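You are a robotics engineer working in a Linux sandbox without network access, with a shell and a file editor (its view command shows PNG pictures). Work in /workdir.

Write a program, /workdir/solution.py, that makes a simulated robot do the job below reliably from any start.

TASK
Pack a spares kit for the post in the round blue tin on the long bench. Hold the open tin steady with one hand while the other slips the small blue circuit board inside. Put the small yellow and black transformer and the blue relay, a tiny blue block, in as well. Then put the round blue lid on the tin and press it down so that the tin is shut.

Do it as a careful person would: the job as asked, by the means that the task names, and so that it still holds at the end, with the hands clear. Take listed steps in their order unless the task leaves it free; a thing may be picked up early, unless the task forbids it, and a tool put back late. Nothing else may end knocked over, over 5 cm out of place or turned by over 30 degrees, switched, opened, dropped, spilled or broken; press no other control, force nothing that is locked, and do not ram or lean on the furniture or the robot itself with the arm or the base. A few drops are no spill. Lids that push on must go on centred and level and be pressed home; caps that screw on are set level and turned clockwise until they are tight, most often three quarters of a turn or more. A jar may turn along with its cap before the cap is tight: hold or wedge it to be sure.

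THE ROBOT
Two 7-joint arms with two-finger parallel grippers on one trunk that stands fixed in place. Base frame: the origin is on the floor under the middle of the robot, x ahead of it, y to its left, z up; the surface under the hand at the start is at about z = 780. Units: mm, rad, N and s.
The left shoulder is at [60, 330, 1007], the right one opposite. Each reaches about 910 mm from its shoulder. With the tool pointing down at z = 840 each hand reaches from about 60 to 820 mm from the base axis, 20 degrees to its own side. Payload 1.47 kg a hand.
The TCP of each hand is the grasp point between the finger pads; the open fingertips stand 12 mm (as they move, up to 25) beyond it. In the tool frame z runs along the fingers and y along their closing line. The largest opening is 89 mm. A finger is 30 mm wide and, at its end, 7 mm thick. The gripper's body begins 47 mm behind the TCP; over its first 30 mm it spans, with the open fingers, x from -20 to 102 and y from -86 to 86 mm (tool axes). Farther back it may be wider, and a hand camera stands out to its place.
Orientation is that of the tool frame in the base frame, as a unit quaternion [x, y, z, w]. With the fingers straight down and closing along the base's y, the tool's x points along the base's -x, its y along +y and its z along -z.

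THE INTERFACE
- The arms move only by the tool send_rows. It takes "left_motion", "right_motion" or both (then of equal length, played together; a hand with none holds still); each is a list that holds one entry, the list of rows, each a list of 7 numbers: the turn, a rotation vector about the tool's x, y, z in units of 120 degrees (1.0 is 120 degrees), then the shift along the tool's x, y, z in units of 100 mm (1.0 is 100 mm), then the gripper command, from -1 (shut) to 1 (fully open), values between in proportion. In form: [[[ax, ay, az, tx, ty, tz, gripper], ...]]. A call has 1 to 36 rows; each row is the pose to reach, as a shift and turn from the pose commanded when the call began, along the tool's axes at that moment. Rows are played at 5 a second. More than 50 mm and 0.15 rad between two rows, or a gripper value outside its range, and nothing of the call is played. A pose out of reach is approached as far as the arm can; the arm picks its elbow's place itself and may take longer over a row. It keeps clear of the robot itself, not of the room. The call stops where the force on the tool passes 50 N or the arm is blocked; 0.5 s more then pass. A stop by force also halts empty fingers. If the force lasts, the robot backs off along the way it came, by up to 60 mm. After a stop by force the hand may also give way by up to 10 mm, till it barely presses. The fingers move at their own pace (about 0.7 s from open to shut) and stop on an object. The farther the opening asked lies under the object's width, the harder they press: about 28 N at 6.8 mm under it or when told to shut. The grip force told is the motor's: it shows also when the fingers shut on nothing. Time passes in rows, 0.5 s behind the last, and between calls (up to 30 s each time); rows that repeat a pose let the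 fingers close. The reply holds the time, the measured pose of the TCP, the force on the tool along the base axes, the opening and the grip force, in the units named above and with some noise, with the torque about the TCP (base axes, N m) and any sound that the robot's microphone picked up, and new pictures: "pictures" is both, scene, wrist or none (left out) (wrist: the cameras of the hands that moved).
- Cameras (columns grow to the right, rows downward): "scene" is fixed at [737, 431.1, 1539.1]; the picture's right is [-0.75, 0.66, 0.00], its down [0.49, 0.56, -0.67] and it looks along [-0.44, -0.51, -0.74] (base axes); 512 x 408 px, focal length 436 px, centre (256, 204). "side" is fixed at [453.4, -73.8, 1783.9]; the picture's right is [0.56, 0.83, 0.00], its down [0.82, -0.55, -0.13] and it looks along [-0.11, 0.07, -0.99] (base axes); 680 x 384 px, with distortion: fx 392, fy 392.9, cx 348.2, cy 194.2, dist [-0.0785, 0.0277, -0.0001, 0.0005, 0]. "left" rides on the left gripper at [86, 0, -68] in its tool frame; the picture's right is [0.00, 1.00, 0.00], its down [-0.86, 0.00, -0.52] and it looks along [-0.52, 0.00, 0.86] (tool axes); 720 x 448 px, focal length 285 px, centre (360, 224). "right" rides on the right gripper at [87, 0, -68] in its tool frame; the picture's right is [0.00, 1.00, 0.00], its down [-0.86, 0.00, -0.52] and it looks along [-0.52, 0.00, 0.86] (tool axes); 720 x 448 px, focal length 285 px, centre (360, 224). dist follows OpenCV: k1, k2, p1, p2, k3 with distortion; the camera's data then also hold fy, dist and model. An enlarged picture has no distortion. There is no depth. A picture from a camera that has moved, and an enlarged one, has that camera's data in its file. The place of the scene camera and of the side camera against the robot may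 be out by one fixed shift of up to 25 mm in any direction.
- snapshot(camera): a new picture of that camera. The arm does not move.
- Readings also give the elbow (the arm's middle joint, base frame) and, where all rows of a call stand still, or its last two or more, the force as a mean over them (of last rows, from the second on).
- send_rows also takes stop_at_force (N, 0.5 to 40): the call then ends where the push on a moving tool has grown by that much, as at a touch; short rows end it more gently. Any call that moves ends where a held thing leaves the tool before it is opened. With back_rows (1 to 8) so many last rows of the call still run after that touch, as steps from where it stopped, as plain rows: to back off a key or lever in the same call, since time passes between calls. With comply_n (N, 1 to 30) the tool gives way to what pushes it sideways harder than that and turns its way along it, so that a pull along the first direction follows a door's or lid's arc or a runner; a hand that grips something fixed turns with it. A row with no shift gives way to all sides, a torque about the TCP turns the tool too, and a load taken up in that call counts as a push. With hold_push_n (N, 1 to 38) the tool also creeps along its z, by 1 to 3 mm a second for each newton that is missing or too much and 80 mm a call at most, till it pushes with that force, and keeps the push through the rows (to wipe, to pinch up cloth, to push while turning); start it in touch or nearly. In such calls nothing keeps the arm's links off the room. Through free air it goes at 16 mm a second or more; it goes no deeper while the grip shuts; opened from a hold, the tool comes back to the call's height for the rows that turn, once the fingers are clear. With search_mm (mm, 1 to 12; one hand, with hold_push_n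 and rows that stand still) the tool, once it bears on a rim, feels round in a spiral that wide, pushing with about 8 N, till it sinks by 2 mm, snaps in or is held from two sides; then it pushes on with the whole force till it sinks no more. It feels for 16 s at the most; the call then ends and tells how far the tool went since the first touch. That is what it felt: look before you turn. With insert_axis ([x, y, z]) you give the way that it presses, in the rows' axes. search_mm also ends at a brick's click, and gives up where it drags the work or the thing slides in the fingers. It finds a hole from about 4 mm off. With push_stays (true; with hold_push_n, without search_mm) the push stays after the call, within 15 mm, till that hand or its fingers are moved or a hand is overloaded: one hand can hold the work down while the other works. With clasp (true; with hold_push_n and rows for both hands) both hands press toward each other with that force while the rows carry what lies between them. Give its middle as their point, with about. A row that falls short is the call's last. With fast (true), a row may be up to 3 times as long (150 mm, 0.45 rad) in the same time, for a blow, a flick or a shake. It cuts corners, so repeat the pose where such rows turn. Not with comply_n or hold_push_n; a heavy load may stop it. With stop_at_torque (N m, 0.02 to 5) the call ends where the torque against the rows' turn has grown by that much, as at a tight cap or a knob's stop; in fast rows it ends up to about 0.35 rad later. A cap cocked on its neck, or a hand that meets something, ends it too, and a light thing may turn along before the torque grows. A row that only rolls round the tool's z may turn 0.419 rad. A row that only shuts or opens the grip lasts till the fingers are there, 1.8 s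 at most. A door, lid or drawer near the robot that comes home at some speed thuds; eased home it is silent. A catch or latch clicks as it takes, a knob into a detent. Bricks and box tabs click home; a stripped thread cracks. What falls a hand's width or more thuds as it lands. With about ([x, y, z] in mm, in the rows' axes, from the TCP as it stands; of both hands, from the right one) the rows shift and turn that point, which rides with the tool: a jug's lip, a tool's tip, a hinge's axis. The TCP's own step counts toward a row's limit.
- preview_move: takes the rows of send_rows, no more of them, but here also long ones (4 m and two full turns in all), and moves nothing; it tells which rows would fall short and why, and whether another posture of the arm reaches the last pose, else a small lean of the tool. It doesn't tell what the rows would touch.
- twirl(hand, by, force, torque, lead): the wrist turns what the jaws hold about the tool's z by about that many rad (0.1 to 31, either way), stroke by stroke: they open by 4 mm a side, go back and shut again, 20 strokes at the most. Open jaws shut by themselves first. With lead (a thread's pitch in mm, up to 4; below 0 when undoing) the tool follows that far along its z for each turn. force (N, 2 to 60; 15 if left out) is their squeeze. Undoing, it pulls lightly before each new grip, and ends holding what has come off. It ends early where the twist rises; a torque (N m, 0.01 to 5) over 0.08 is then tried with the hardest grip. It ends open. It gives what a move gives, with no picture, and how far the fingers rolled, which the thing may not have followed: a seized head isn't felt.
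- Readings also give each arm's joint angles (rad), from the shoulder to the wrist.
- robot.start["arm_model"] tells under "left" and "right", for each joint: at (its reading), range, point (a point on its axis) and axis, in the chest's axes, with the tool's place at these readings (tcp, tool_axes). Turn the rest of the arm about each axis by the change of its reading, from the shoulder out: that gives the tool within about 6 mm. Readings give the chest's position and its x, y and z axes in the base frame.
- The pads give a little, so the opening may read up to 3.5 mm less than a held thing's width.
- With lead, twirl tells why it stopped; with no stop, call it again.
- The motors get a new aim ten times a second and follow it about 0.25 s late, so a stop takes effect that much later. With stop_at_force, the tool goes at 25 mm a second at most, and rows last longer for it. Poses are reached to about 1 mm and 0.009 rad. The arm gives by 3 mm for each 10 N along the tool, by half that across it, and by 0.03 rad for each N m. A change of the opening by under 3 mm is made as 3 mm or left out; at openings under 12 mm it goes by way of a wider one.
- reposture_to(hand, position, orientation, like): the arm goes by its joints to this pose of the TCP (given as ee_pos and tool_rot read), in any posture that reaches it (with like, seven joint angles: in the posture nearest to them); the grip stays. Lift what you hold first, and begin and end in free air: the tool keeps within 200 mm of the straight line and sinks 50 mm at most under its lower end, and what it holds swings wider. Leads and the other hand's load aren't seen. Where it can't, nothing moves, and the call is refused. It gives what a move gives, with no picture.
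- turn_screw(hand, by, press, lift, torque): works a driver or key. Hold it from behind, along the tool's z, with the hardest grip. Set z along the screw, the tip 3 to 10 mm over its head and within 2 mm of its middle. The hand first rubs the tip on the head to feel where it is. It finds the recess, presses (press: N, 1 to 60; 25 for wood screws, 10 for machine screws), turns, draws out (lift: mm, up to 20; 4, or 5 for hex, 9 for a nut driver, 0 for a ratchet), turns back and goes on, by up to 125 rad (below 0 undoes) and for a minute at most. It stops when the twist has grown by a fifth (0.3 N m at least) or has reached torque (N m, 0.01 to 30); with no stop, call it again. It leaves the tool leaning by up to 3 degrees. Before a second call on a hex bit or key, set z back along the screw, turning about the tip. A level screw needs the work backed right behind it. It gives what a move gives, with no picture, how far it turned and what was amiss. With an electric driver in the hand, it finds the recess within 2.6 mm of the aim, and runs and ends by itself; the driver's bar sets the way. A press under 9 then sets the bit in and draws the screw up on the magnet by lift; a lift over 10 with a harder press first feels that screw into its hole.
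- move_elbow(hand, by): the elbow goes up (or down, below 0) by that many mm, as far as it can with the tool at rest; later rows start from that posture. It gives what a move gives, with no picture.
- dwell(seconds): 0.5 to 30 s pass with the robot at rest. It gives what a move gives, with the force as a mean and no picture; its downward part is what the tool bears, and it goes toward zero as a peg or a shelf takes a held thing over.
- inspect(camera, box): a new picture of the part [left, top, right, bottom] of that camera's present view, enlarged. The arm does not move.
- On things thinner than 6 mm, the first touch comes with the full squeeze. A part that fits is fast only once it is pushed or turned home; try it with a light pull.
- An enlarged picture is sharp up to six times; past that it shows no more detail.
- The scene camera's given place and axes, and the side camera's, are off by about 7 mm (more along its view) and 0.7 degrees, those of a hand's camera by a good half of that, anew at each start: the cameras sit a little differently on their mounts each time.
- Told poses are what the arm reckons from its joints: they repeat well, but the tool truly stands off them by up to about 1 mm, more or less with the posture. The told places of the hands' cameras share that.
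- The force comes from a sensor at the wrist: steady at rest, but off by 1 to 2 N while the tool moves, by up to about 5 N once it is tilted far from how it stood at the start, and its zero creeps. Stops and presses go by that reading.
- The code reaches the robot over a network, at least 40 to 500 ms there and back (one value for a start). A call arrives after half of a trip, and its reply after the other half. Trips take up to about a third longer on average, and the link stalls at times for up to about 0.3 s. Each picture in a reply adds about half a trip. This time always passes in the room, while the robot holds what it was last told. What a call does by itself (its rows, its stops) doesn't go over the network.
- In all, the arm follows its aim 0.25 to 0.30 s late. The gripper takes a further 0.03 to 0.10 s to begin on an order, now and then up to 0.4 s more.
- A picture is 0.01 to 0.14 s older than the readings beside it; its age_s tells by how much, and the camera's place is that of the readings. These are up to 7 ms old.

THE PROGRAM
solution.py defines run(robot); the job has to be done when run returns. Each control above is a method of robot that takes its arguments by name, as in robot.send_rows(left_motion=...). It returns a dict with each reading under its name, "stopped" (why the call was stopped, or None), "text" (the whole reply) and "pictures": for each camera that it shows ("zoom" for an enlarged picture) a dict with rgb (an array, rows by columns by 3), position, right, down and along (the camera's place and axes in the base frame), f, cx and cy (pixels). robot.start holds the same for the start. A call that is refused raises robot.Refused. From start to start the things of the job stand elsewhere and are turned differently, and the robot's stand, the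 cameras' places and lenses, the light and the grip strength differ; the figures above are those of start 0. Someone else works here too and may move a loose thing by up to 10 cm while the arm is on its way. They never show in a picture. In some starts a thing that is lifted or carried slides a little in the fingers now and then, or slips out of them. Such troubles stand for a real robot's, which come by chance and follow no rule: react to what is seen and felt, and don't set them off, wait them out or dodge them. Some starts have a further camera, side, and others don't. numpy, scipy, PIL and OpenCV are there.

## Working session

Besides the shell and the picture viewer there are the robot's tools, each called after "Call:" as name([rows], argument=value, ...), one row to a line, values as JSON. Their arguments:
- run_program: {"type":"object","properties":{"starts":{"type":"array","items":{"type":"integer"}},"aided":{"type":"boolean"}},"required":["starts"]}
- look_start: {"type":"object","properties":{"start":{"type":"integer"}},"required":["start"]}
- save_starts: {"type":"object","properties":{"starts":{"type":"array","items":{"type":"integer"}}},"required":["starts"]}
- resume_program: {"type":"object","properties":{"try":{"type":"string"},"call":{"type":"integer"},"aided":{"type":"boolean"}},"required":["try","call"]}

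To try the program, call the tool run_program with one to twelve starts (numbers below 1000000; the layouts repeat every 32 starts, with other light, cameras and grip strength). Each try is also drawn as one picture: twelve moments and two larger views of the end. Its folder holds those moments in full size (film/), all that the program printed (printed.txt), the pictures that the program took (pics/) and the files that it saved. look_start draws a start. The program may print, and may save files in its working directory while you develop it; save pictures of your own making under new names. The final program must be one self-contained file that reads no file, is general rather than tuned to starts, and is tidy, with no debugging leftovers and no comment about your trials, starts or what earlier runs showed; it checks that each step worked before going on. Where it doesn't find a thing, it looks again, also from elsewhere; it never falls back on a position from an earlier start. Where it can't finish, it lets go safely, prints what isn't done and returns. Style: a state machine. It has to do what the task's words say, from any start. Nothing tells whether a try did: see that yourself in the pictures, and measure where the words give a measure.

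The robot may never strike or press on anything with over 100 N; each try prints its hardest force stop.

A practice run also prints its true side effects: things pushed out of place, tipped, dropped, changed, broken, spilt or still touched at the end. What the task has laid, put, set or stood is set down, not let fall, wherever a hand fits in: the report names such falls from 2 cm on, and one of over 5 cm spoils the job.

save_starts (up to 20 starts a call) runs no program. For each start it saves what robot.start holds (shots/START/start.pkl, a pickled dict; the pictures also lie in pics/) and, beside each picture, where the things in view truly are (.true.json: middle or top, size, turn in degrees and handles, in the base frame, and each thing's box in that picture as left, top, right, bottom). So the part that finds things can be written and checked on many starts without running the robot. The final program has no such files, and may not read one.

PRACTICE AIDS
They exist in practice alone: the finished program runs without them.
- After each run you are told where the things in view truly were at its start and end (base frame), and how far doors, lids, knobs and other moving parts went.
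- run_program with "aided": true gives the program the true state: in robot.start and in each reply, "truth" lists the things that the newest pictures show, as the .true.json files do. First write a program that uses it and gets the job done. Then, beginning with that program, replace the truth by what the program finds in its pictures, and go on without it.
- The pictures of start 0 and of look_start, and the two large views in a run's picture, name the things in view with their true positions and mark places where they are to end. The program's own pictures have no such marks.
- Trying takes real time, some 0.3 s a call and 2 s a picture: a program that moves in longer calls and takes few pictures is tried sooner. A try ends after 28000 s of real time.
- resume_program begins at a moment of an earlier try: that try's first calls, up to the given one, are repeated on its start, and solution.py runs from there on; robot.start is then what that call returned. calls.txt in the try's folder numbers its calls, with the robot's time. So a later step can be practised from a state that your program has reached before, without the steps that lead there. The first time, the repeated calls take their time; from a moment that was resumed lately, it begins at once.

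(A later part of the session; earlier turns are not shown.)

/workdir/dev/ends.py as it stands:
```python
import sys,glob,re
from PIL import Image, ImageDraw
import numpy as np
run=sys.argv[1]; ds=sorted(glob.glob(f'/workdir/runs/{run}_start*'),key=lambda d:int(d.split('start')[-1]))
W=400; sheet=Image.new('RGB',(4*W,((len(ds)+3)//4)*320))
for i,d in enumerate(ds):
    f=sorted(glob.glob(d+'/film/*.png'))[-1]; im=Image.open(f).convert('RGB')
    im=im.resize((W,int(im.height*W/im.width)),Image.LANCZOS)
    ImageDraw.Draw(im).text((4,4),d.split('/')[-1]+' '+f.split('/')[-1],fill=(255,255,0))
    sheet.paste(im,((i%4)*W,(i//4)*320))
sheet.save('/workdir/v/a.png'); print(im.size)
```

```bash
cd /workdir && sed -n 1220,1631p solution.py
```

```text
                return self.plan_part if self.search("board") else self.sweep_wall
        self.locate(self.task)
        return self.plan_part

    def sweep_wall(self):
        """Brush the shut fingertips past the tin where the board fell, so that it lies down flat."""
        arm = self.call_arm(self.fall, self.tin)
        self.observe(self.look_at_tin(arm)[0])
        poses = plan_sweep(arm.side, self.tin, bearing(self.fall - self.tin), self.obstacles("tin"))
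        self.fall = None
        if poses:
            arm.travel(at(poses[0], HOVER), poses[0][3:], 0.0)
            if not arm.lower(*np.split(poses[0], 2)):
                arm.play(poses[1:], 6.0)
            arm.rise(HOVER)
        return self.seek_part

    def best_grasp(self, name):
        """Which hand takes a part and how.  The board goes straight in only past a hand that holds the tin."""
        part, options = self.loose[name], []
        for side in SIDE:
            merit = 0.3 * min(reach_margin(side, at(self.tin, HOVER + 20), [azimuth(side, self.tin), 0, 0]), 0.0)
            alone = plan_grasp(side, part, self.obstacles(name), self.failed)
            if not alone:
                continue
            merit += 0.003 * reach_margin(side, alone.position, alone.angles)
            options.append((merit + alone.score, replace(alone, awkward=alone.awkward or name == "board")))
            hold = name == "board" and plan_hold(OTHER[side], self.tin, self.obstacles("tin"), part.xy)
            if hold:
                holder = hand_obstacles(hold.position, hold.angles[0], hold.width)
                grasp = plan_grasp(side, part, self.obstacles(name) + holder, self.failed)
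                line = np.linspace(SHOULDER[side][:2], part.xy, 40)
                merit += 0.05 * min(np.linalg.norm(line - hold.position[:2], axis=1).min(), 220.0)
                options += [] if grasp.awkward or grasp.room < 2.0 else [(merit + grasp.score, grasp)]
        return max(options, key=lambda option: option[0])[1] if options else None

    def plan_part(self):
        """Choose the grasp.  Where the fingers have no room, a neighbour is moved or the board slid out first."""
        self.grasp = self.best_grasp(self.task)
        if not self.grasp:
            del self.loose[self.task]
            raise Setback("it is out of reach")
        if self.grasp.room < 2.0:
            for name in set(self.loose) & set(PACKING_ORDER) - {self.task}:
                near = part_obstacle(self.loose[name]).clearance(self.loose[self.task].corners()) < 40
                grasp = near and self.best_grasp(name)
                if grasp and grasp.room > self.grasp.room + 1.0:
                    self.task, self.grasp = name, grasp
                    break
        self.worker = self.arms[self.grasp.side]
        if self.task != "board":
            return self.pick_part
        misses = sum(np.linalg.norm(grasp.position - self.grasp.position) < 50 for grasp in self.failed)
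        if (self.grasp.room < 0 or misses >= 3) and not self.dragged:
            return self.drag_board
        return self.pick_part if self.grasp.awkward else self.hold_tin

    def drag_board(self):
        """Lay the shut fingertips on the board where it is hemmed in, and slide it into the open."""
        arm, board = self.worker, self.sight(self.worker, "board")
        touch = plan_touch(arm.side, board, self.obstacles("board"))
        goal = plan_shift(touch, self.obstacles("board"), self.tin[0], sliding=True)
        self.dragged = True
        arm.travel(at(touch.position, HOVER), touch.angles, 0.0)
        if arm.feel_down(touch.position, touch.angles) > 20:
            raise Setback("the fingers met something above it")
        way = np.linspace(arm.aim, np.append(at(goal, arm.aim[2]), touch.angles), 17)
        arm.play([arm.aim] * 3 + list(way), push=DRAG_PRESS)
        arm.rise(HOVER)
        self.grasp = replace(touch, position=goal)
        self.loose["board"] = replace(board, xy=goal[:2])
        if np.linalg.norm(self.sight(arm, "board").xy - board.xy) < 10:
            raise Setback("it did not slide")
        return self.choose

    def hold_tin(self):
        self.pinch_wall(self.arms[OTHER[self.grasp.side]], "board")
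        return self.pick_part

    def pinch_wall(self, arm, neighbour):
        """Pinch the tin's wall away from a neighbour, and see where that has drawn the tin."""
        self.make_room(arm)
        self.observe(self.look_at_tin(arm)[0])
        hold = plan_hold(arm.side, self.tin, self.obstacles("tin"), self.loose[neighbour].xy)
        if not hold:
            raise Setback("the tin is out of reach")
        arm.travel(at(hold.position, HOVER), hold.angles, hold.opening)
        if arm.lower(hold.position, hold.angles):
            raise Setback("a finger met something above the rim")
        arm.set_fingers(0.0)
        self.hold = hold
        self.check_hold()

    def check_hold(self):
        holder = self.arms[self.hold.side]
        holder.rest()
        if not 1.0 < holder.gap < 9.0:
            raise Setback("the tin's wall is not between the fingers")
        middle = find_held_tin(holder.look(), self.tin)
        if middle is None:
            raise Setback("the tin is not held where it should be")
        self.tin = middle

    def pick_part(self):
        """Look from above the part, come down round it, look again, and close if it still lies there."""
        arm, name = self.worker, self.task
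        for _ in range(5):
            before, part = self.loose[name], self.sight(arm, name)
            grasp = plan_grasp(arm.side, part, self.obstacles(name) + self.holder_obstacles(), self.failed)
            if not grasp:
                raise Setback("it is out of this hand's reach")
            self.grasp = grasp
            if np.linalg.norm(part.xy - before.xy) > 20:
                continue
            self.dragged = False
            blocked = self.reach_round(arm, grasp, name == "board")
            if self.still_lies(arm.look(), part):
                self.close_on(arm, grasp, blocked)
                del self.loose[name]
                self.fall = None
                ready = name == self.due and not grasp.awkward and (self.hold or name != "board")
                return self.place_part if ready else self.shift_part
        raise Setback("it keeps showing somewhere else")

    def sight(self, arm, name):
        """See a part from close by: from above its grasp, else along the tin's wall, else from its flanks."""
        part = self.loose[name]
        if not self.spot(arm, name, [(at(self.grasp.position, HOVER), self.grasp.angles)]):
            self.release_tin()
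            flanks = [viewpoint(arm.side, at(part.xy + 70 * heading(flank), HOVER), flank)
                      for flank in (part.yaw + np.pi / 2, part.yaw - np.pi / 2)]
            if not self.spot(arm, name, self.along_wall(arm, part.xy) + flanks):
                self.doubted.append(self.loose.pop(name))
                raise Setback("it is not where it was seen")
        return self.loose[name]

    def still_lies(self, view, part):
        """Whether a view bears out a part's place, or at least shows it nowhere else."""
        again = fit_part(view, self.bench_pixels(view), part)
        if again.match < GOOD_MATCH[part.name] or np.linalg.norm(again.xy - part.xy) > 6:
            self.observe(view)
        return np.linalg.norm(self.loose[part.name].xy - part.xy) < 6

    @staticmethod
    def reach_round(arm, grasp, thin=False):
        """Come down to a grasp; for a thin edge, feel for the bench.  Returns whether something was in the way."""
        arm.travel(at(grasp.position, HOVER), grasp.angles, grasp.opening)
        if not thin:
            return arm.lower(grasp.position, grasp.angles) and arm.position[2] > grasp.position[2] + 3
        higher = arm.feel_down(grasp.position - grasp.reach_gain * UP, grasp.angles)
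        arm.nudge(grasp.reach_gain - 0.5)
        return higher > 4

    def close_on(self, arm, grasp, blocked):
        if not blocked:
            arm.set_fingers(max(grasp.width - 11, 0.0))
        widths = [width for width in PART_SIZE.get(self.task, [grasp.width]) if width - 6 < arm.gap < width + 7]
        if blocked or not widths or arm.gap < arm.opening + 2:
            arm.set_fingers(grasp.opening)
            raise Setback("a finger met something on the way down" if blocked else "the fingers did not close on it")
        grasp.width = min(widths, key=lambda width: abs(width - arm.gap - 1))
        arm.held, arm.opening = grasp, 0.0

    def shift_part(self):
        """Set the part down in the open, where it is easy to take."""
        arm = self.worker
        self.grasp.position = plan_shift(self.grasp, self.obstacles() + self.holder_obstacles(), self.tin[0])
        self.put_back(arm)
        self.observe(arm.look())
        self.release_tin()
        return self.choose

    def place_part(self):
        arm, grasp = self.worker, self.grasp
        arm.rise(arm.safe_height)
        if self.hold:
            self.check_hold()
        else:
            view, _ = self.look_at_tin(arm)
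            carried = arm.position + np.concatenate([grasp.load * 1.2, grasp.load * [1.3, 1.3, -0.3]]) @ arm.axes.T
            self.packed.update(self.contents(view, list(self.packed), carried))
        inside = [part_obstacle(replace(part, xy=part.xy + self.tin)) for part in self.packed.values()]
        position, angles = plan_setting(grasp, self.tin, inside + self.holder_obstacles())
        if position is None:
            raise Setback("the tin is out of this hand's reach")
        above = at(position, arm.safe_height)
        if self.hold:
            approach = plan_approach(arm.side, arm.position, above, angles[0], self.hold.position)
            arm.travel(*approach)
        arm.travel(above, angles)
        if arm.feel_down(position, angles) > 18:
            raise Setback("it met something above the tin's floor")
        arm.let_go()
        arm.rise(HOVER + 10)
        if self.hold:
            arm.travel(*approach)
            self.release_tin()
        return self.check_part

    def release_tin(self):
        if self.hold:
            holder, self.hold = self.arms[self.hold.side], None
            holder.set_fingers(HOLD_OPENING)
            holder.park()

    def check_part(self):
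        """Count what is in the tin.  An earlier part that doesn't show is covered, unless it turns up on the bench."""
        self.fall, found = None, self.count(self.worker)
        self.packed.update(found)
        if self.task not in found:
            raise Setback("it does not show in the tin")
        for name in [name for name in self.packed if name not in found]:
            part = self.packed.pop(name)
            if not self.search(name):
                self.packed[name] = part
        return self.choose

    # ---- the lid

    @property
    def lid_room(self):
        """How much room the pot, which is taller than the tin, leaves beside the lid."""
        pot = self.loose.get("pot")
        return np.linalg.norm(pot.xy - self.tin) - pot.size[0] / 2 - LID_RADIUS if pot else np.inf

    def slide_tin(self):
        """Draw the tin by its wall away from the pot, no farther than the lid needs."""
        arm = self.worker
        self.pinch_wall(arm, "pot")
        away = at(heading(bearing(self.tin - self.loose["pot"].xy)), 0)
        arm.move(self.hold.position + max(HOOK_ROOM + 3 - self.lid_room, 0.0) * away, pace=4.0, touch=12.0)
        self.release_tin()
        self.observe(self.look_at_tin(arm)[0])
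        if self.lid_room < FLANK_ROOM:
            raise Setback("the tin is still too near the pot")
        self.lid_misses = 0
        return self.pick_lid

    def pick_lid(self):
        """Take the lid by its knob, with the hand turned the way that it is to be hooked on."""
        if self.lid is None:
            self.locate("lid")
        arm = self.call_arm(self.lid, self.tin)
        self.observe(self.look_at_tin(arm)[0])
        yaw = azimuth(arm.side, self.tin)
        if self.lid_room > HOOK_ROOM:
            yaw += HOOK_SWINGS[self.lid_misses % len(HOOK_SWINGS)]
        elif self.lid_room < FLANK_ROOM or self.lid_misses:
            return self.slide_tin
        else:
            yaw += wrap(2 * (bearing(self.loose["pot"].xy - self.tin) - yaw)) / 2      # the pot on the lid's flank
        for _ in range(3):
            arm.travel(*viewpoint(arm.side, at(self.lid, HOVER + 20), yaw))
            before, found = self.lid, find_lid(arm.look())
            if found is None:
                raise Setback("it is not where it was seen")
            self.lid = self.lid_home = found
            if np.linalg.norm(found - before) < 25:
                break
        self.grasp = knob_grasp(arm.side, at(self.lid, BENCH), UP, yaw)
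        self.close_on(arm, self.grasp, self.reach_round(arm, self.grasp))
        return self.fit_lid

    @staticmethod
    def lid_in_hand(arm):
        """The middle of the held lid's lower edge and its axis, in the tool frame."""
        middle = arm.held.load.mean(0)
        centre, axis, support = trace_lid([arm.look()], arm.position + arm.axes @ middle)
        return ((centre - arm.position) @ arm.axes, axis @ arm.axes) if support > 0.15 else (middle, -UP)

    def fit_lid(self):
        """Hook the tilted lid's low edge over the wall, draw it against the wall, level it and lower it."""
        arm, angles = self.worker, self.grasp.angles
        self.pressed = False
        arm.travel(at(self.tin, arm.safe_height), angles)
        middle, axis = self.lid_in_hand(arm)
        level = tilt_onto(tool_axes(*angles) @ axis).T @ tool_axes(*angles)
        low_side = at(heading(angles[0] - np.pi / 2), 0)

        def pose(lead, height, tilt):
            tilted = turn(np.cross(UP, low_side) * tilt)
            low_point = at(self.tin, RIM + height) + (lead + LID_RADIUS) * low_side
            return np.append(low_point - tilted @ (LID_RADIUS * low_side + level @ middle), tool_angles(tilted @ level))

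        def sweep(start, end, count):
            return [pose(*values) for values in np.linspace(start, end, count + 1)[1:]]

        poised, dipped = (HOOK_LEAD, 14.0, HOOK_TILT), (HOOK_LEAD, -HOOK_DEPTH, HOOK_TILT)
        hooked, levelled = (-HOOK_PULL, -HOOK_DEPTH, HOOK_TILT), (-HOOK_PULL, -HOOK_DEPTH, 0.0)
        eased = (1.5 - HOOK_PULL, -HOOK_DEPTH - 2, 0.0)
        seated = pose(eased[0], LID_SEAT - RIM, 0.0)
        touched = (arm.lower(*np.split(pose(*poised), 2)) or arm.play(sweep(poised, dipped, 8), 4.0)
                   or arm.play(sweep(dipped, hooked, 6), 10.0)
                   or arm.play(sweep(hooked, levelled, 7) + [pose(*eased)], 10.0)
                   or arm.move(seated[:3] - 6 * UP, seated[3:], 1.0, 4.0))
        if not self.link.snapped and (not touched or arm.position[2] > seated[2] + 8):
            self.lid_misses += 1
            raise Setback("it did not go over the rim")
        self.lid = (arm.position + arm.axes @ middle)[:2]
        arm.held = None
        arm.set_fingers(45.0)
        return self.press_lid

    def press_lid(self):
        """Press on the knob with shut fingertips, harder and harder until the lid snaps home."""
        arm, angles = self.worker, [azimuth(self.worker.side, self.lid), 0.0, 0.0]
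        knob = at(self.lid, LID_SEAT + KNOB_TOP + tip_length(0.0))
        arm.travel(knob + 16 * UP, angles)
        arm.set_fingers(0.0)
        unloaded = arm.rest()
        self.pressed = True
        if abs(arm.feel_down(knob, angles)) > 5:
            raise Setback("the knob is not at the height of a seated lid")
        touch = arm.aim[2]
        for _ in range(12):
            missing = (FIRM_PRESS if self.link.snapped else HARDEST_PRESS) - (arm.rest() - unloaded)
            if missing < 1.5:
                break
            arm.nudge(-0.3 * min(missing, 12.0))
        arm.nudge(touch + 5 - arm.aim[2])
        if not self.link.snapped:
            raise Setback("it did not snap home")
        return self.check_lid

    def check_lid(self):
        """See from two sides how the lid lies, and go on from there."""
        for _ in range(3):
            arm = self.call_arm(self.lid)
            views = [self.look_down(arm, self.lid, swing) for swing in (1.2, -1.2)]
            centre, axis, support = find_tilted_lid(views)
            if support < 0.3:
                self.locate("lid")
                continue
            moved, self.lid = np.linalg.norm(centre[:2] - self.lid), centre[:2]
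            if moved < 50:
                break
        else:
            raise Setback("it does not show clearly")
        level = slope(axis) < np.radians(3)
        if self.link.snapped or level and abs(centre[2] - LID_SEAT) < 5 and not self.pressed:
            self.shut = self.pressed and self.link.snapped
            return self.finish if self.shut else self.press_lid
        if level and abs(centre[2] - BENCH) < 7:
            return self.choose
        self.grasp = knob_grasp(arm.side, centre, axis, azimuth(arm.side, centre))
        return self.shift_lid

    def shift_lid(self):
        """Take a lid that lies askew off the tin and lay it on the bench again."""
        arm, grasp = self.worker, self.grasp
        start = grasp.position - 50 * tool_axes(*grasp.angles)[:, 2]
        arm.travel(at(start, OVER_ALL + 40), grasp.angles, grasp.opening)
        self.close_on(arm, grasp, arm.lower(start, grasp.angles) or arm.lower(grasp.position, grasp.angles))
        height = arm.safe_height
        arm.held = knob_grasp(arm.side, at(self.lid_home, BENCH), UP, azimuth(arm.side, self.lid_home))
        arm.held.position = plan_shift(arm.held, self.obstacles("lid"), min(self.tin[0], self.lid_home[0]),
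                                       self.lid_home)
        arm.rise(height)
        arm.move(at(arm.aim, height), arm.held.angles)
        self.put_back(arm)
        self.lid = arm.position[:2]
        return self.check_lid

    # ---- setbacks and the end

    @staticmethod
    def put_back(arm):
        """Set down on the bench what a hand carries, at the place of its grasp."""
        grasp = arm.held
        arm.travel(at(grasp.position, arm.safe_height), grasp.angles)
        arm.feel_down(grasp.position, grasp.angles)
        arm.let_go()
        arm.rise(max(HOVER, arm.aim[2] + 30))

    def free_hands(self):
        try:
            for arm in self.arms.values():
                if self.hold and arm.side == self.hold.side:
                    continue
                if arm.held:
                    if arm.gap > arm.held.width / 2:
                        self.put_back(arm)
                    else:
                        self.fall = (arm.position + arm.axes @ arm.held.load.mean(0))[:2]
                    arm.held = None
                    if self.task == "lid":
                        self.lid = arm.position[:2]
                arm.park()
        finally:
            self.release_tin()

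    def recover(self):
        """Let go of everything and see afresh where things are."""
        if self.task in self.loose and self.grasp:
            self.failed.append(self.grasp)
        self.free_hands()
        if self.task == "lid" and self.lid is not None:
            return self.check_lid
        self.locate("tin")
        if self.task in PACKING_ORDER and self.task not in self.packed:
            self.tumbled.add(self.task)
            if self.task not in self.loose and self.task in self.count(self.call_arm(self.tin)):
                return self.check_part
        return self.choose

    def finish(self):
        self.free_hands()
        return None


def run(robot):
    Job(robot).run()
```

View /workdir/runs/055_start60027/film.png

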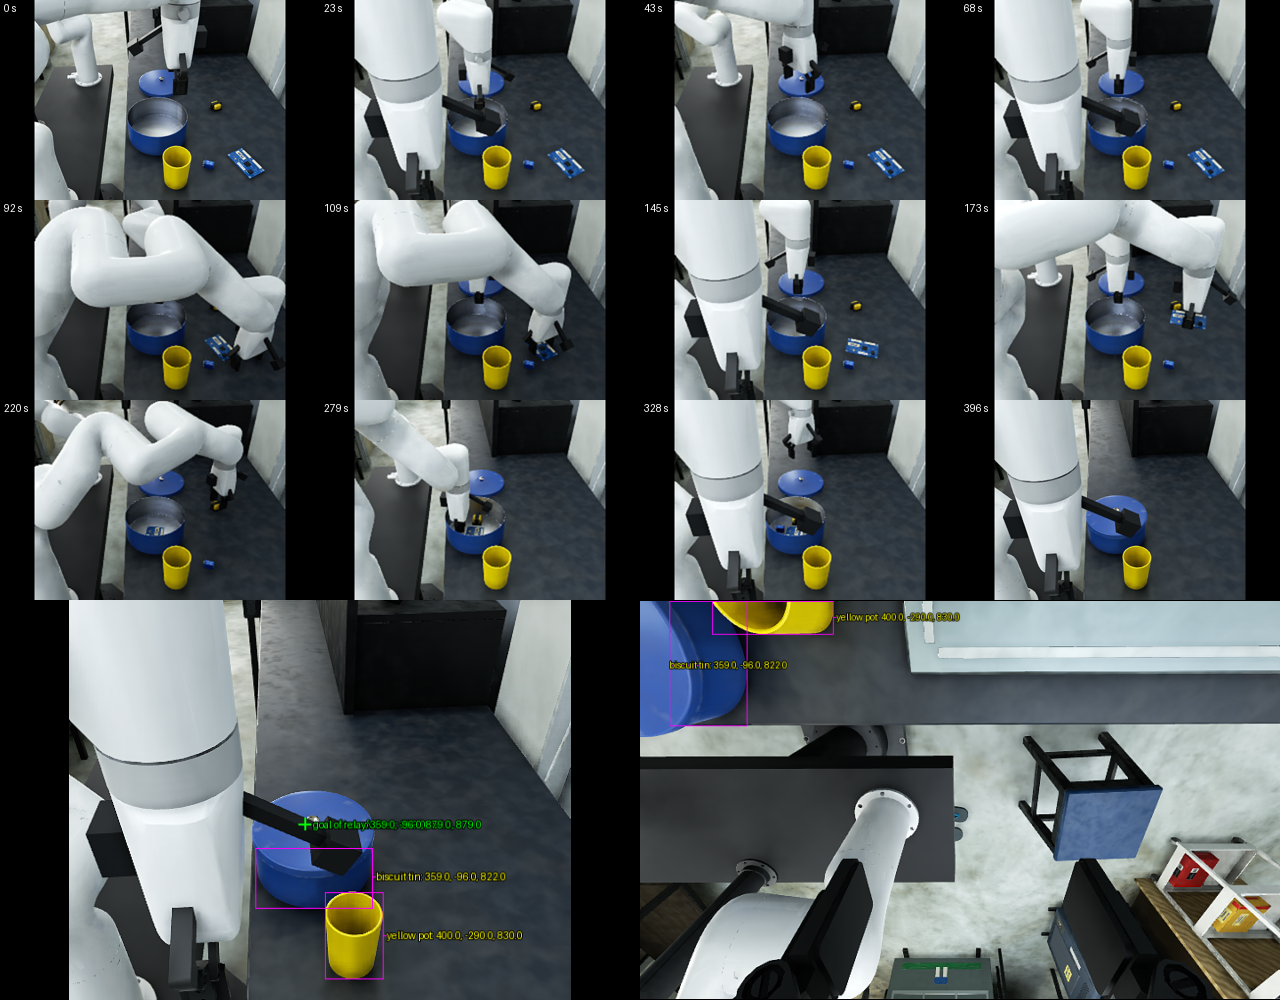

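View /workdir/runs/055_start60028/film.png

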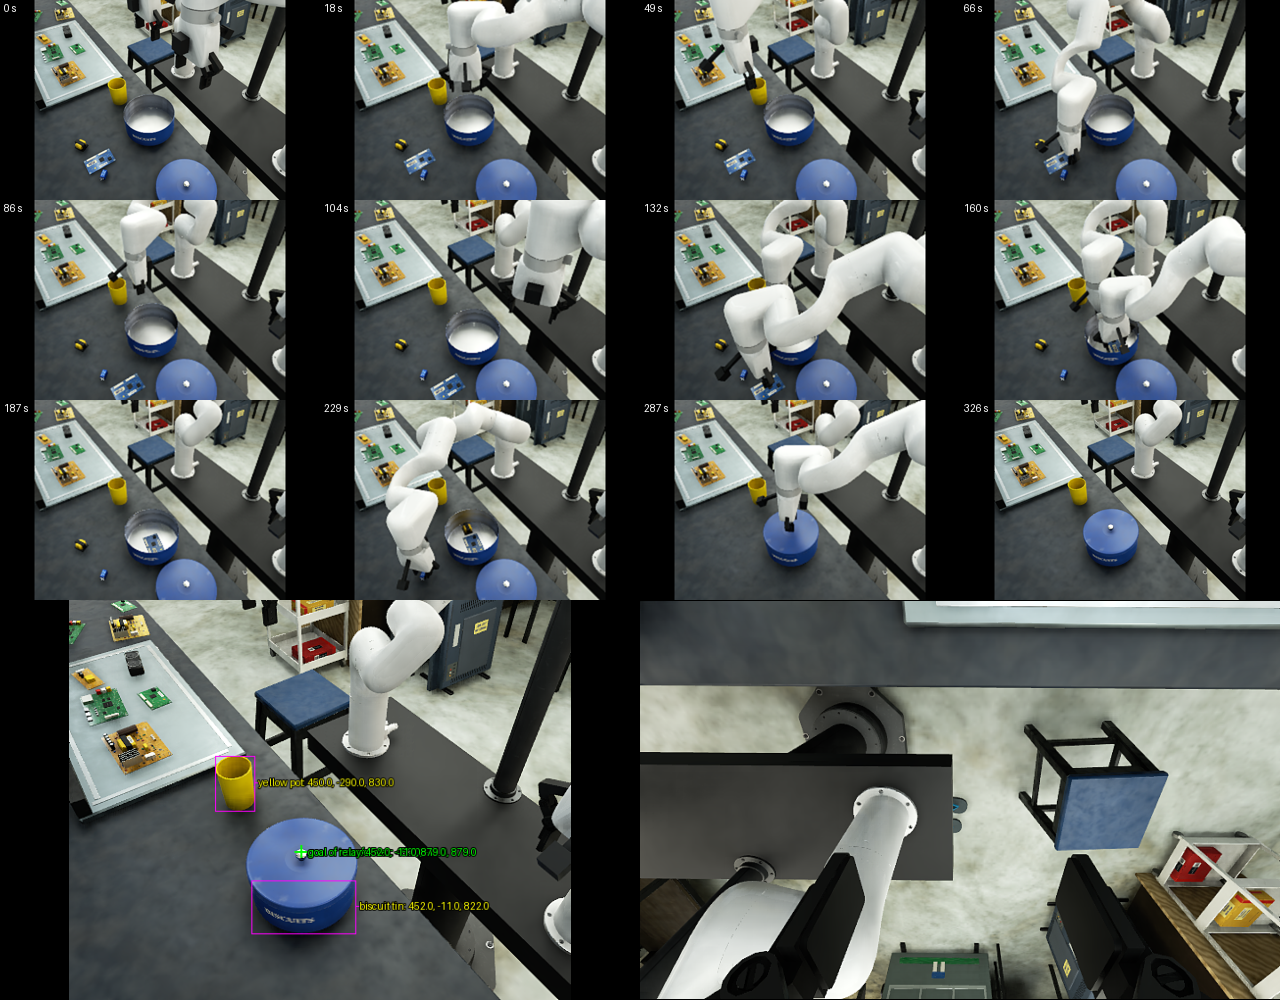

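Call:
run_program(starts=[70020,70021,70022,70023,70024,70025,70026,70027])

```text
start 70020: the program ran to its end; ended at 286 s after 154 calls; force stops 0; side effects: none; picture: runs/056_start70020/film.png
truly, at the start (base frame, mm): timing board middle [522.0, -58.0, 786.0], turned -56.0 degrees; biscuit tin middle [333.0, -97.0, 822.0], turned 3.0 degrees; transformer middle [617.0, -37.0, 795.0], turned 106.0 degrees; relay middle [596.0, -163.0, 790.0], turned 149.0 degrees; yellow pot middle [400.0, -340.0, 830.0], turned 180.0 degrees; lid middle [400.0, 150.0, 797.0], turned 180.0 degrees
truly, at the end (base frame, mm): timing board middle [345.0, -69.0, 790.0], turned 72.0 degrees; biscuit tin middle [338.0, -98.0, 822.0], turned 3.0 degrees; transformer middle [322.0, -146.0, 799.0], turned -108.0 degrees; relay middle [387.0, -108.0, 794.0], turned 170.0 degrees; yellow pot middle [400.0, -340.0, 830.0], turned 180.0 degrees; power board middle [540.0, -630.0, 813.0], turned -87.0 degrees
The kit is packed and the tin is shut.

start 70021: the program ran to its end; ended at 459 s after 242 calls; force stops 0; side effects: none; picture: runs/056_start70021/film.png
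truly, at the start (base frame, mm): timing board middle [635.0, 102.0, 786.0], turned 168.0 degrees; biscuit tin middle [350.0, -111.0, 822.0], turned 112.0 degrees; transformer middle [542.0, 64.0, 795.0], turned 70.0 degrees; relay middle [530.0, -196.0, 790.0], turned -79.0 degrees; old television middle [673.0, 790.0, 1272.0], turned -90.0 degrees; yellow pot middle [400.0, -290.0, 830.0], turned 180.0 degrees
truly, at the end (base frame, mm): timing board middle [358.0, -84.0, 790.0], turned -107.0 degrees; biscuit tin middle [348.0, -110.0, 822.0], turned 115.0 degrees; transformer middle [333.0, -157.0, 799.0], turned 73.0 degrees; relay middle [294.0, -108.0, 794.0], turned 177.0 degrees; yellow pot middle [400.0, -290.0, 830.0], turned 180.0 degrees; power board middle [540.0, -580.0, 813.0], turned -87.0 degrees; timing board middle [430.0, -760.0, 806.0], turned -85.0 degrees; lid middle [348.0, -110.0, 868.0], turned -179.0 degrees
place_part (transformer): it slipped out of the fingers
place_part (transformer): it slipped out of the fingers
place_part (transformer): it slipped out of the fingers
fit_lid (lid): it slipped out of the fingers
The kit is packed and the tin is shut.

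start 70022: the program ran to its end; ended at 294 s after 157 calls; force stops 0; side effects: none; picture: runs/056_start70022/film.png
truly, at the start (base frame, mm): timing board middle [560.0, -98.0, 786.0], turned 148.0 degrees; biscuit tin middle [339.0, -166.0, 822.0], turned 9.0 degrees; transformer middle [636.0, 28.0, 795.0], turned 73.0 degrees; relay middle [481.0, -182.0, 790.0], turned 120.0 degrees; lid middle [400.0, 150.0, 797.0], turned 180.0 degrees; yellow pot middle [400.0, -340.0, 830.0], turned 180.0 degrees
truly, at the end (base frame, mm): timing board middle [353.0, -139.0, 790.0], turned -111.0 degrees; biscuit tin middle [340.0, -166.0, 822.0], turned 11.0 degrees; transformer middle [315.0, -210.0, 799.0], turned 60.0 degrees; relay middle [382.0, -202.0, 794.0], turned -129.0 degrees; yellow pot middle [400.0, -340.0, 830.0], turned 180.0 degrees; lid middle [340.0, -166.0, 869.0], turned 180.0 degrees; power board middle [540.0, -630.0, 813.0], turned -87.0 degrees
The kit is packed and the tin is shut.

start 70023: the program ran to its end; ended at 290 s after 150 calls; force stops 0; side effects: none; picture: runs/056_start70023/film.png
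truly, at the start (base frame, mm): timing board middle [625.0, -47.0, 786.0], turned -174.0 degrees; biscuit tin middle [403.0, -30.0, 822.0], turned -141.0 degrees; transformer middle [686.0, 96.0, 795.0], turned -2.0 degrees; relay middle [648.0, 17.0, 790.0], turned -30.0 degrees; lid middle [450.0, 250.0, 797.0], turned 180.0 degrees; yellow pot middle [450.0, -240.0, 830.0], turned 180.0 degrees
truly, at the end (base frame, mm): timing board middle [403.0, -59.0, 790.0], turned 92.0 degrees; biscuit tin middle [410.0, -26.0, 822.0], turned -139.0 degrees; transformer middle [406.0, 25.0, 799.0], turned 94.0 degrees; relay middle [462.0, -21.0, 794.0], turned 4.0 degrees; yellow pot middle [450.0, -240.0, 830.0], turned 180.0 degrees; timing board middle [480.0, -710.0, 806.0], turned -85.0 degrees; lid middle [410.0, -26.0, 869.0], turned -180.0 degrees; power board middle [590.0, -530.0, 813.0], turned -87.0 degrees
The kit is packed and the tin is shut.

start 70024: the program ran to its end; ended at 349 s after 180 calls; force stops 0; side effects: none; picture: runs/056_start70024/film.png
truly, at the start (base frame, mm): timing board middle [668.0, 33.0, 786.0], turned 120.0 degrees; biscuit tin middle [481.0, -78.0, 822.0], turned 4.0 degrees; transformer middle [559.0, 92.0, 795.0], turned -141.0 degrees; relay middle [682.0, -137.0, 790.0], turned -47.0 degrees; yellow pot middle [450.0, -240.0, 830.0], turned 180.0 degrees; lid middle [450.0, 250.0, 797.0], turned 180.0 degrees
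truly, at the end (base frame, mm): timing board middle [477.0, -50.0, 790.0], turned -85.0 degrees; biscuit tin middle [480.0, -78.0, 822.0], turned 7.0 degrees; transformer middle [480.0, -129.0, 799.0], turned -89.0 degrees; relay middle [433.0, -79.0, 794.0], turned 1.0 degrees; yellow pot middle [450.0, -240.0, 830.0], turned 180.0 degrees; timing board middle [480.0, -710.0, 806.0], turned -85.0 degrees; power board middle [590.0, -530.0, 813.0], turned -87.0 degrees
pick_part (relay): the fingers did not close on it
The kit is packed and the tin is shut.

start 70025: the program ran to its end; ended at 404 s after 208 calls; force stops 0; side effects: none; picture: runs/056_start70025/film.png
truly, at the start (base frame, mm): timing board middle [622.0, 91.0, 786.0], turned 46.0 degrees; biscuit tin middle [353.0, -37.0, 822.0], turned 10.0 degrees; transformer middle [642.0, -115.0, 795.0], turned 53.0 degrees; relay middle [578.0, -202.0, 790.0], turned 139.0 degrees; yellow pot middle [400.0, -240.0, 830.0], turned 180.0 degrees; lid middle [400.0, 250.0, 797.0], turned 180.0 degrees
truly, at the end (base frame, mm): timing board middle [365.0, -9.0, 790.0], turned 78.0 degrees; biscuit tin middle [358.0, -38.0, 822.0], turned 10.0 degrees; transformer middle [345.0, -88.0, 799.0], turned 74.0 degrees; relay middle [305.0, -32.0, 794.0], turned 174.0 degrees; yellow pot middle [400.0, -240.0, 830.0], turned 180.0 degrees; power board middle [540.0, -530.0, 813.0], turned -87.0 degrees; timing board middle [430.0, -710.0, 806.0], turned -85.0 degrees; lid middle [358.0, -39.0, 869.0], turned -148.0 degrees
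fit_lid (lid): it slipped out of the fingers
fit_lid (lid): it slipped out of the fingers
The kit is packed and the tin is shut.

start 70026: the program ran to its end; ended at 296 s after 152 calls; force stops 0; side effects: none; picture: runs/056_start70026/film.png
truly, at the start (base frame, mm): timing board middle [548.0, 128.0, 786.0], turned -86.0 degrees; biscuit tin middle [420.0, -113.0, 822.0], turned -85.0 degrees; transformer middle [638.0, 114.0, 795.0], turned 134.0 degrees; relay middle [554.0, -236.0, 790.0], turned 63.0 degrees; yellow pot middle [400.0, -290.0, 830.0], turned -180.0 degrees; lid middle [400.0, 200.0, 797.0], turned -180.0 degrees
truly, at the end (base frame, mm): timing board middle [439.0, -88.0, 790.0], turned 69.0 degrees; biscuit tin middle [427.0, -114.0, 822.0], turned -87.0 degrees; transformer middle [409.0, -164.0, 799.0], turned -110.0 degrees; relay middle [381.0, -106.0, 794.0], turned -10.0 degrees; yellow pot middle [400.0, -290.0, 830.0], turned -180.0 degrees; power board middle [540.0, -580.0, 813.0], turned -87.0 degrees; timing board middle [430.0, -760.0, 806.0], turned -85.0 degrees
The kit is packed and the tin is shut.

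start 70027: the program ran to its end; ended at 330 s after 184 calls; force stops 0; side effects: none; picture: runs/056_start70027/film.png
truly, at the start (base frame, mm): timing board middle [604.0, -41.0, 786.0], turned -142.0 degrees; biscuit tin middle [377.0, -146.0, 822.0], turned -112.0 degrees; transformer middle [643.0, 93.0, 795.0], turned 90.0 degrees; relay middle [574.0, -165.0, 790.0], turned 124.0 degrees; yellow pot middle [400.0, -340.0, 830.0], turned 180.0 degrees; lid middle [400.0, 150.0, 797.0], turned 180.0 degrees
truly, at the end (base frame, mm): timing board middle [401.0, -121.0, 790.0], turned -116.0 degrees; biscuit tin middle [389.0, -146.0, 822.0], turned -115.0 degrees; transformer middle [368.0, -191.0, 799.0], turned -115.0 degrees; relay middle [339.0, -126.0, 794.0], turned 159.0 degrees; yellow pot middle [400.0, -340.0, 830.0], turned 180.0 degrees; lid middle [388.0, -146.0, 869.0], turned 180.0 degrees; power board middle [540.0, -630.0, 813.0], turned -87.0 degrees
pick_part (board): a finger met something on the way down
The kit is packed and the tin is shut.
```

```bash
cd /workdir && python dev/ends.py 056 2>&1 | tail -3; for r in 054 055 056; do cat runs/${r}_start*/printed.txt; done | sort | uniq -c | sort -rn; echo; echo "tries with a slip:"; grep -l "slipped" runs/05[456]_start*/printed.txt | wc -l; echo; md5sum solution.py runs/05[456]_start*/solution.py | cut -c1-32 | sort | uniq -c; grep -n -i -E "truth|open\(|pickle|imwrite|\.save|debug|start [0-9]" solution.py
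```

```text
(400, 250)
     32 The kit is packed and the tin is shut.
     12 place_part (board): it slipped out of the fingers
      7 fit_lid (lid): it slipped out of the fingers
      3 place_part (transformer): it slipped out of the fingers
      2 pick_part (board): the fingers did not close on it
      2 pick_part (board): a finger met something on the way down
      2 calibrate (left camera): the views of the tin disagree
      1 pick_part (relay): the fingers did not close on it
      1 hold_tin (board): the tin's wall is not between the fingers

tries with a slip:
10

     33 6640014df927ee8094db9a85b2e611f3
```

View /workdir/v/a.png

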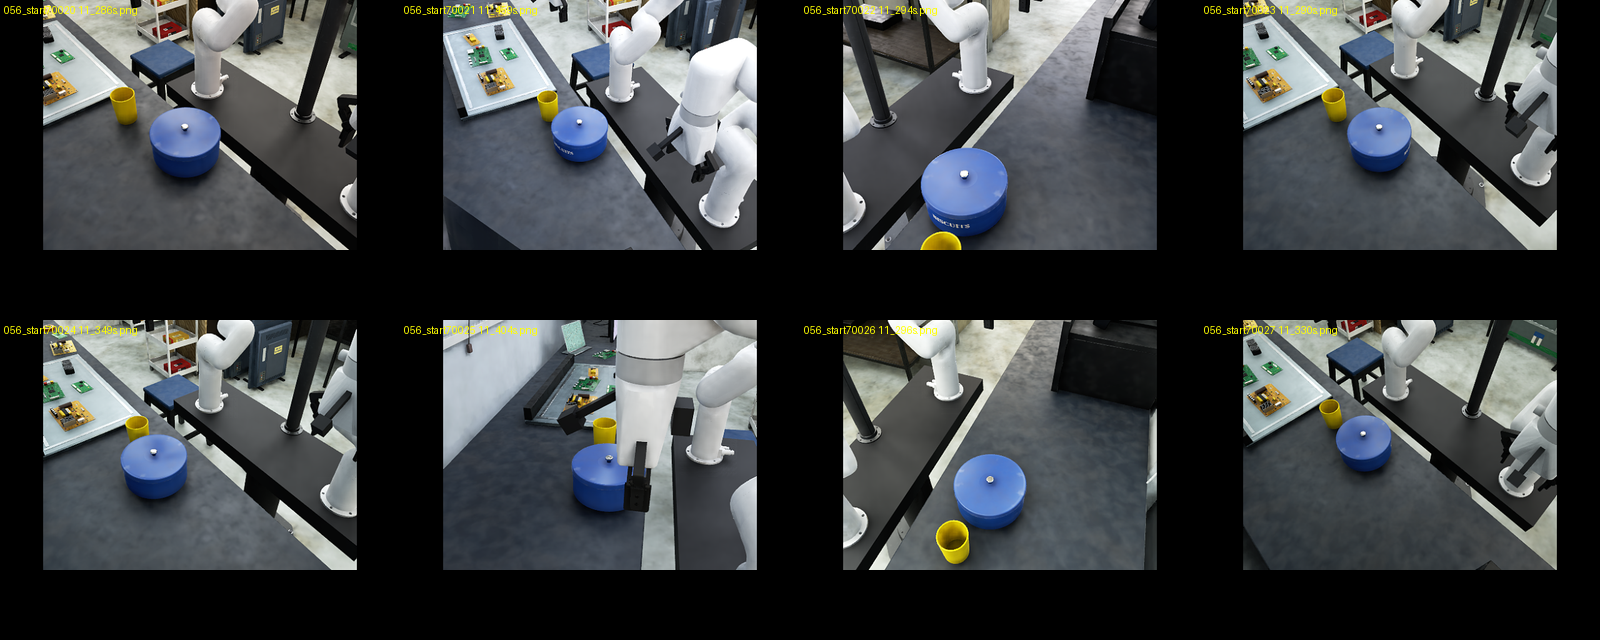

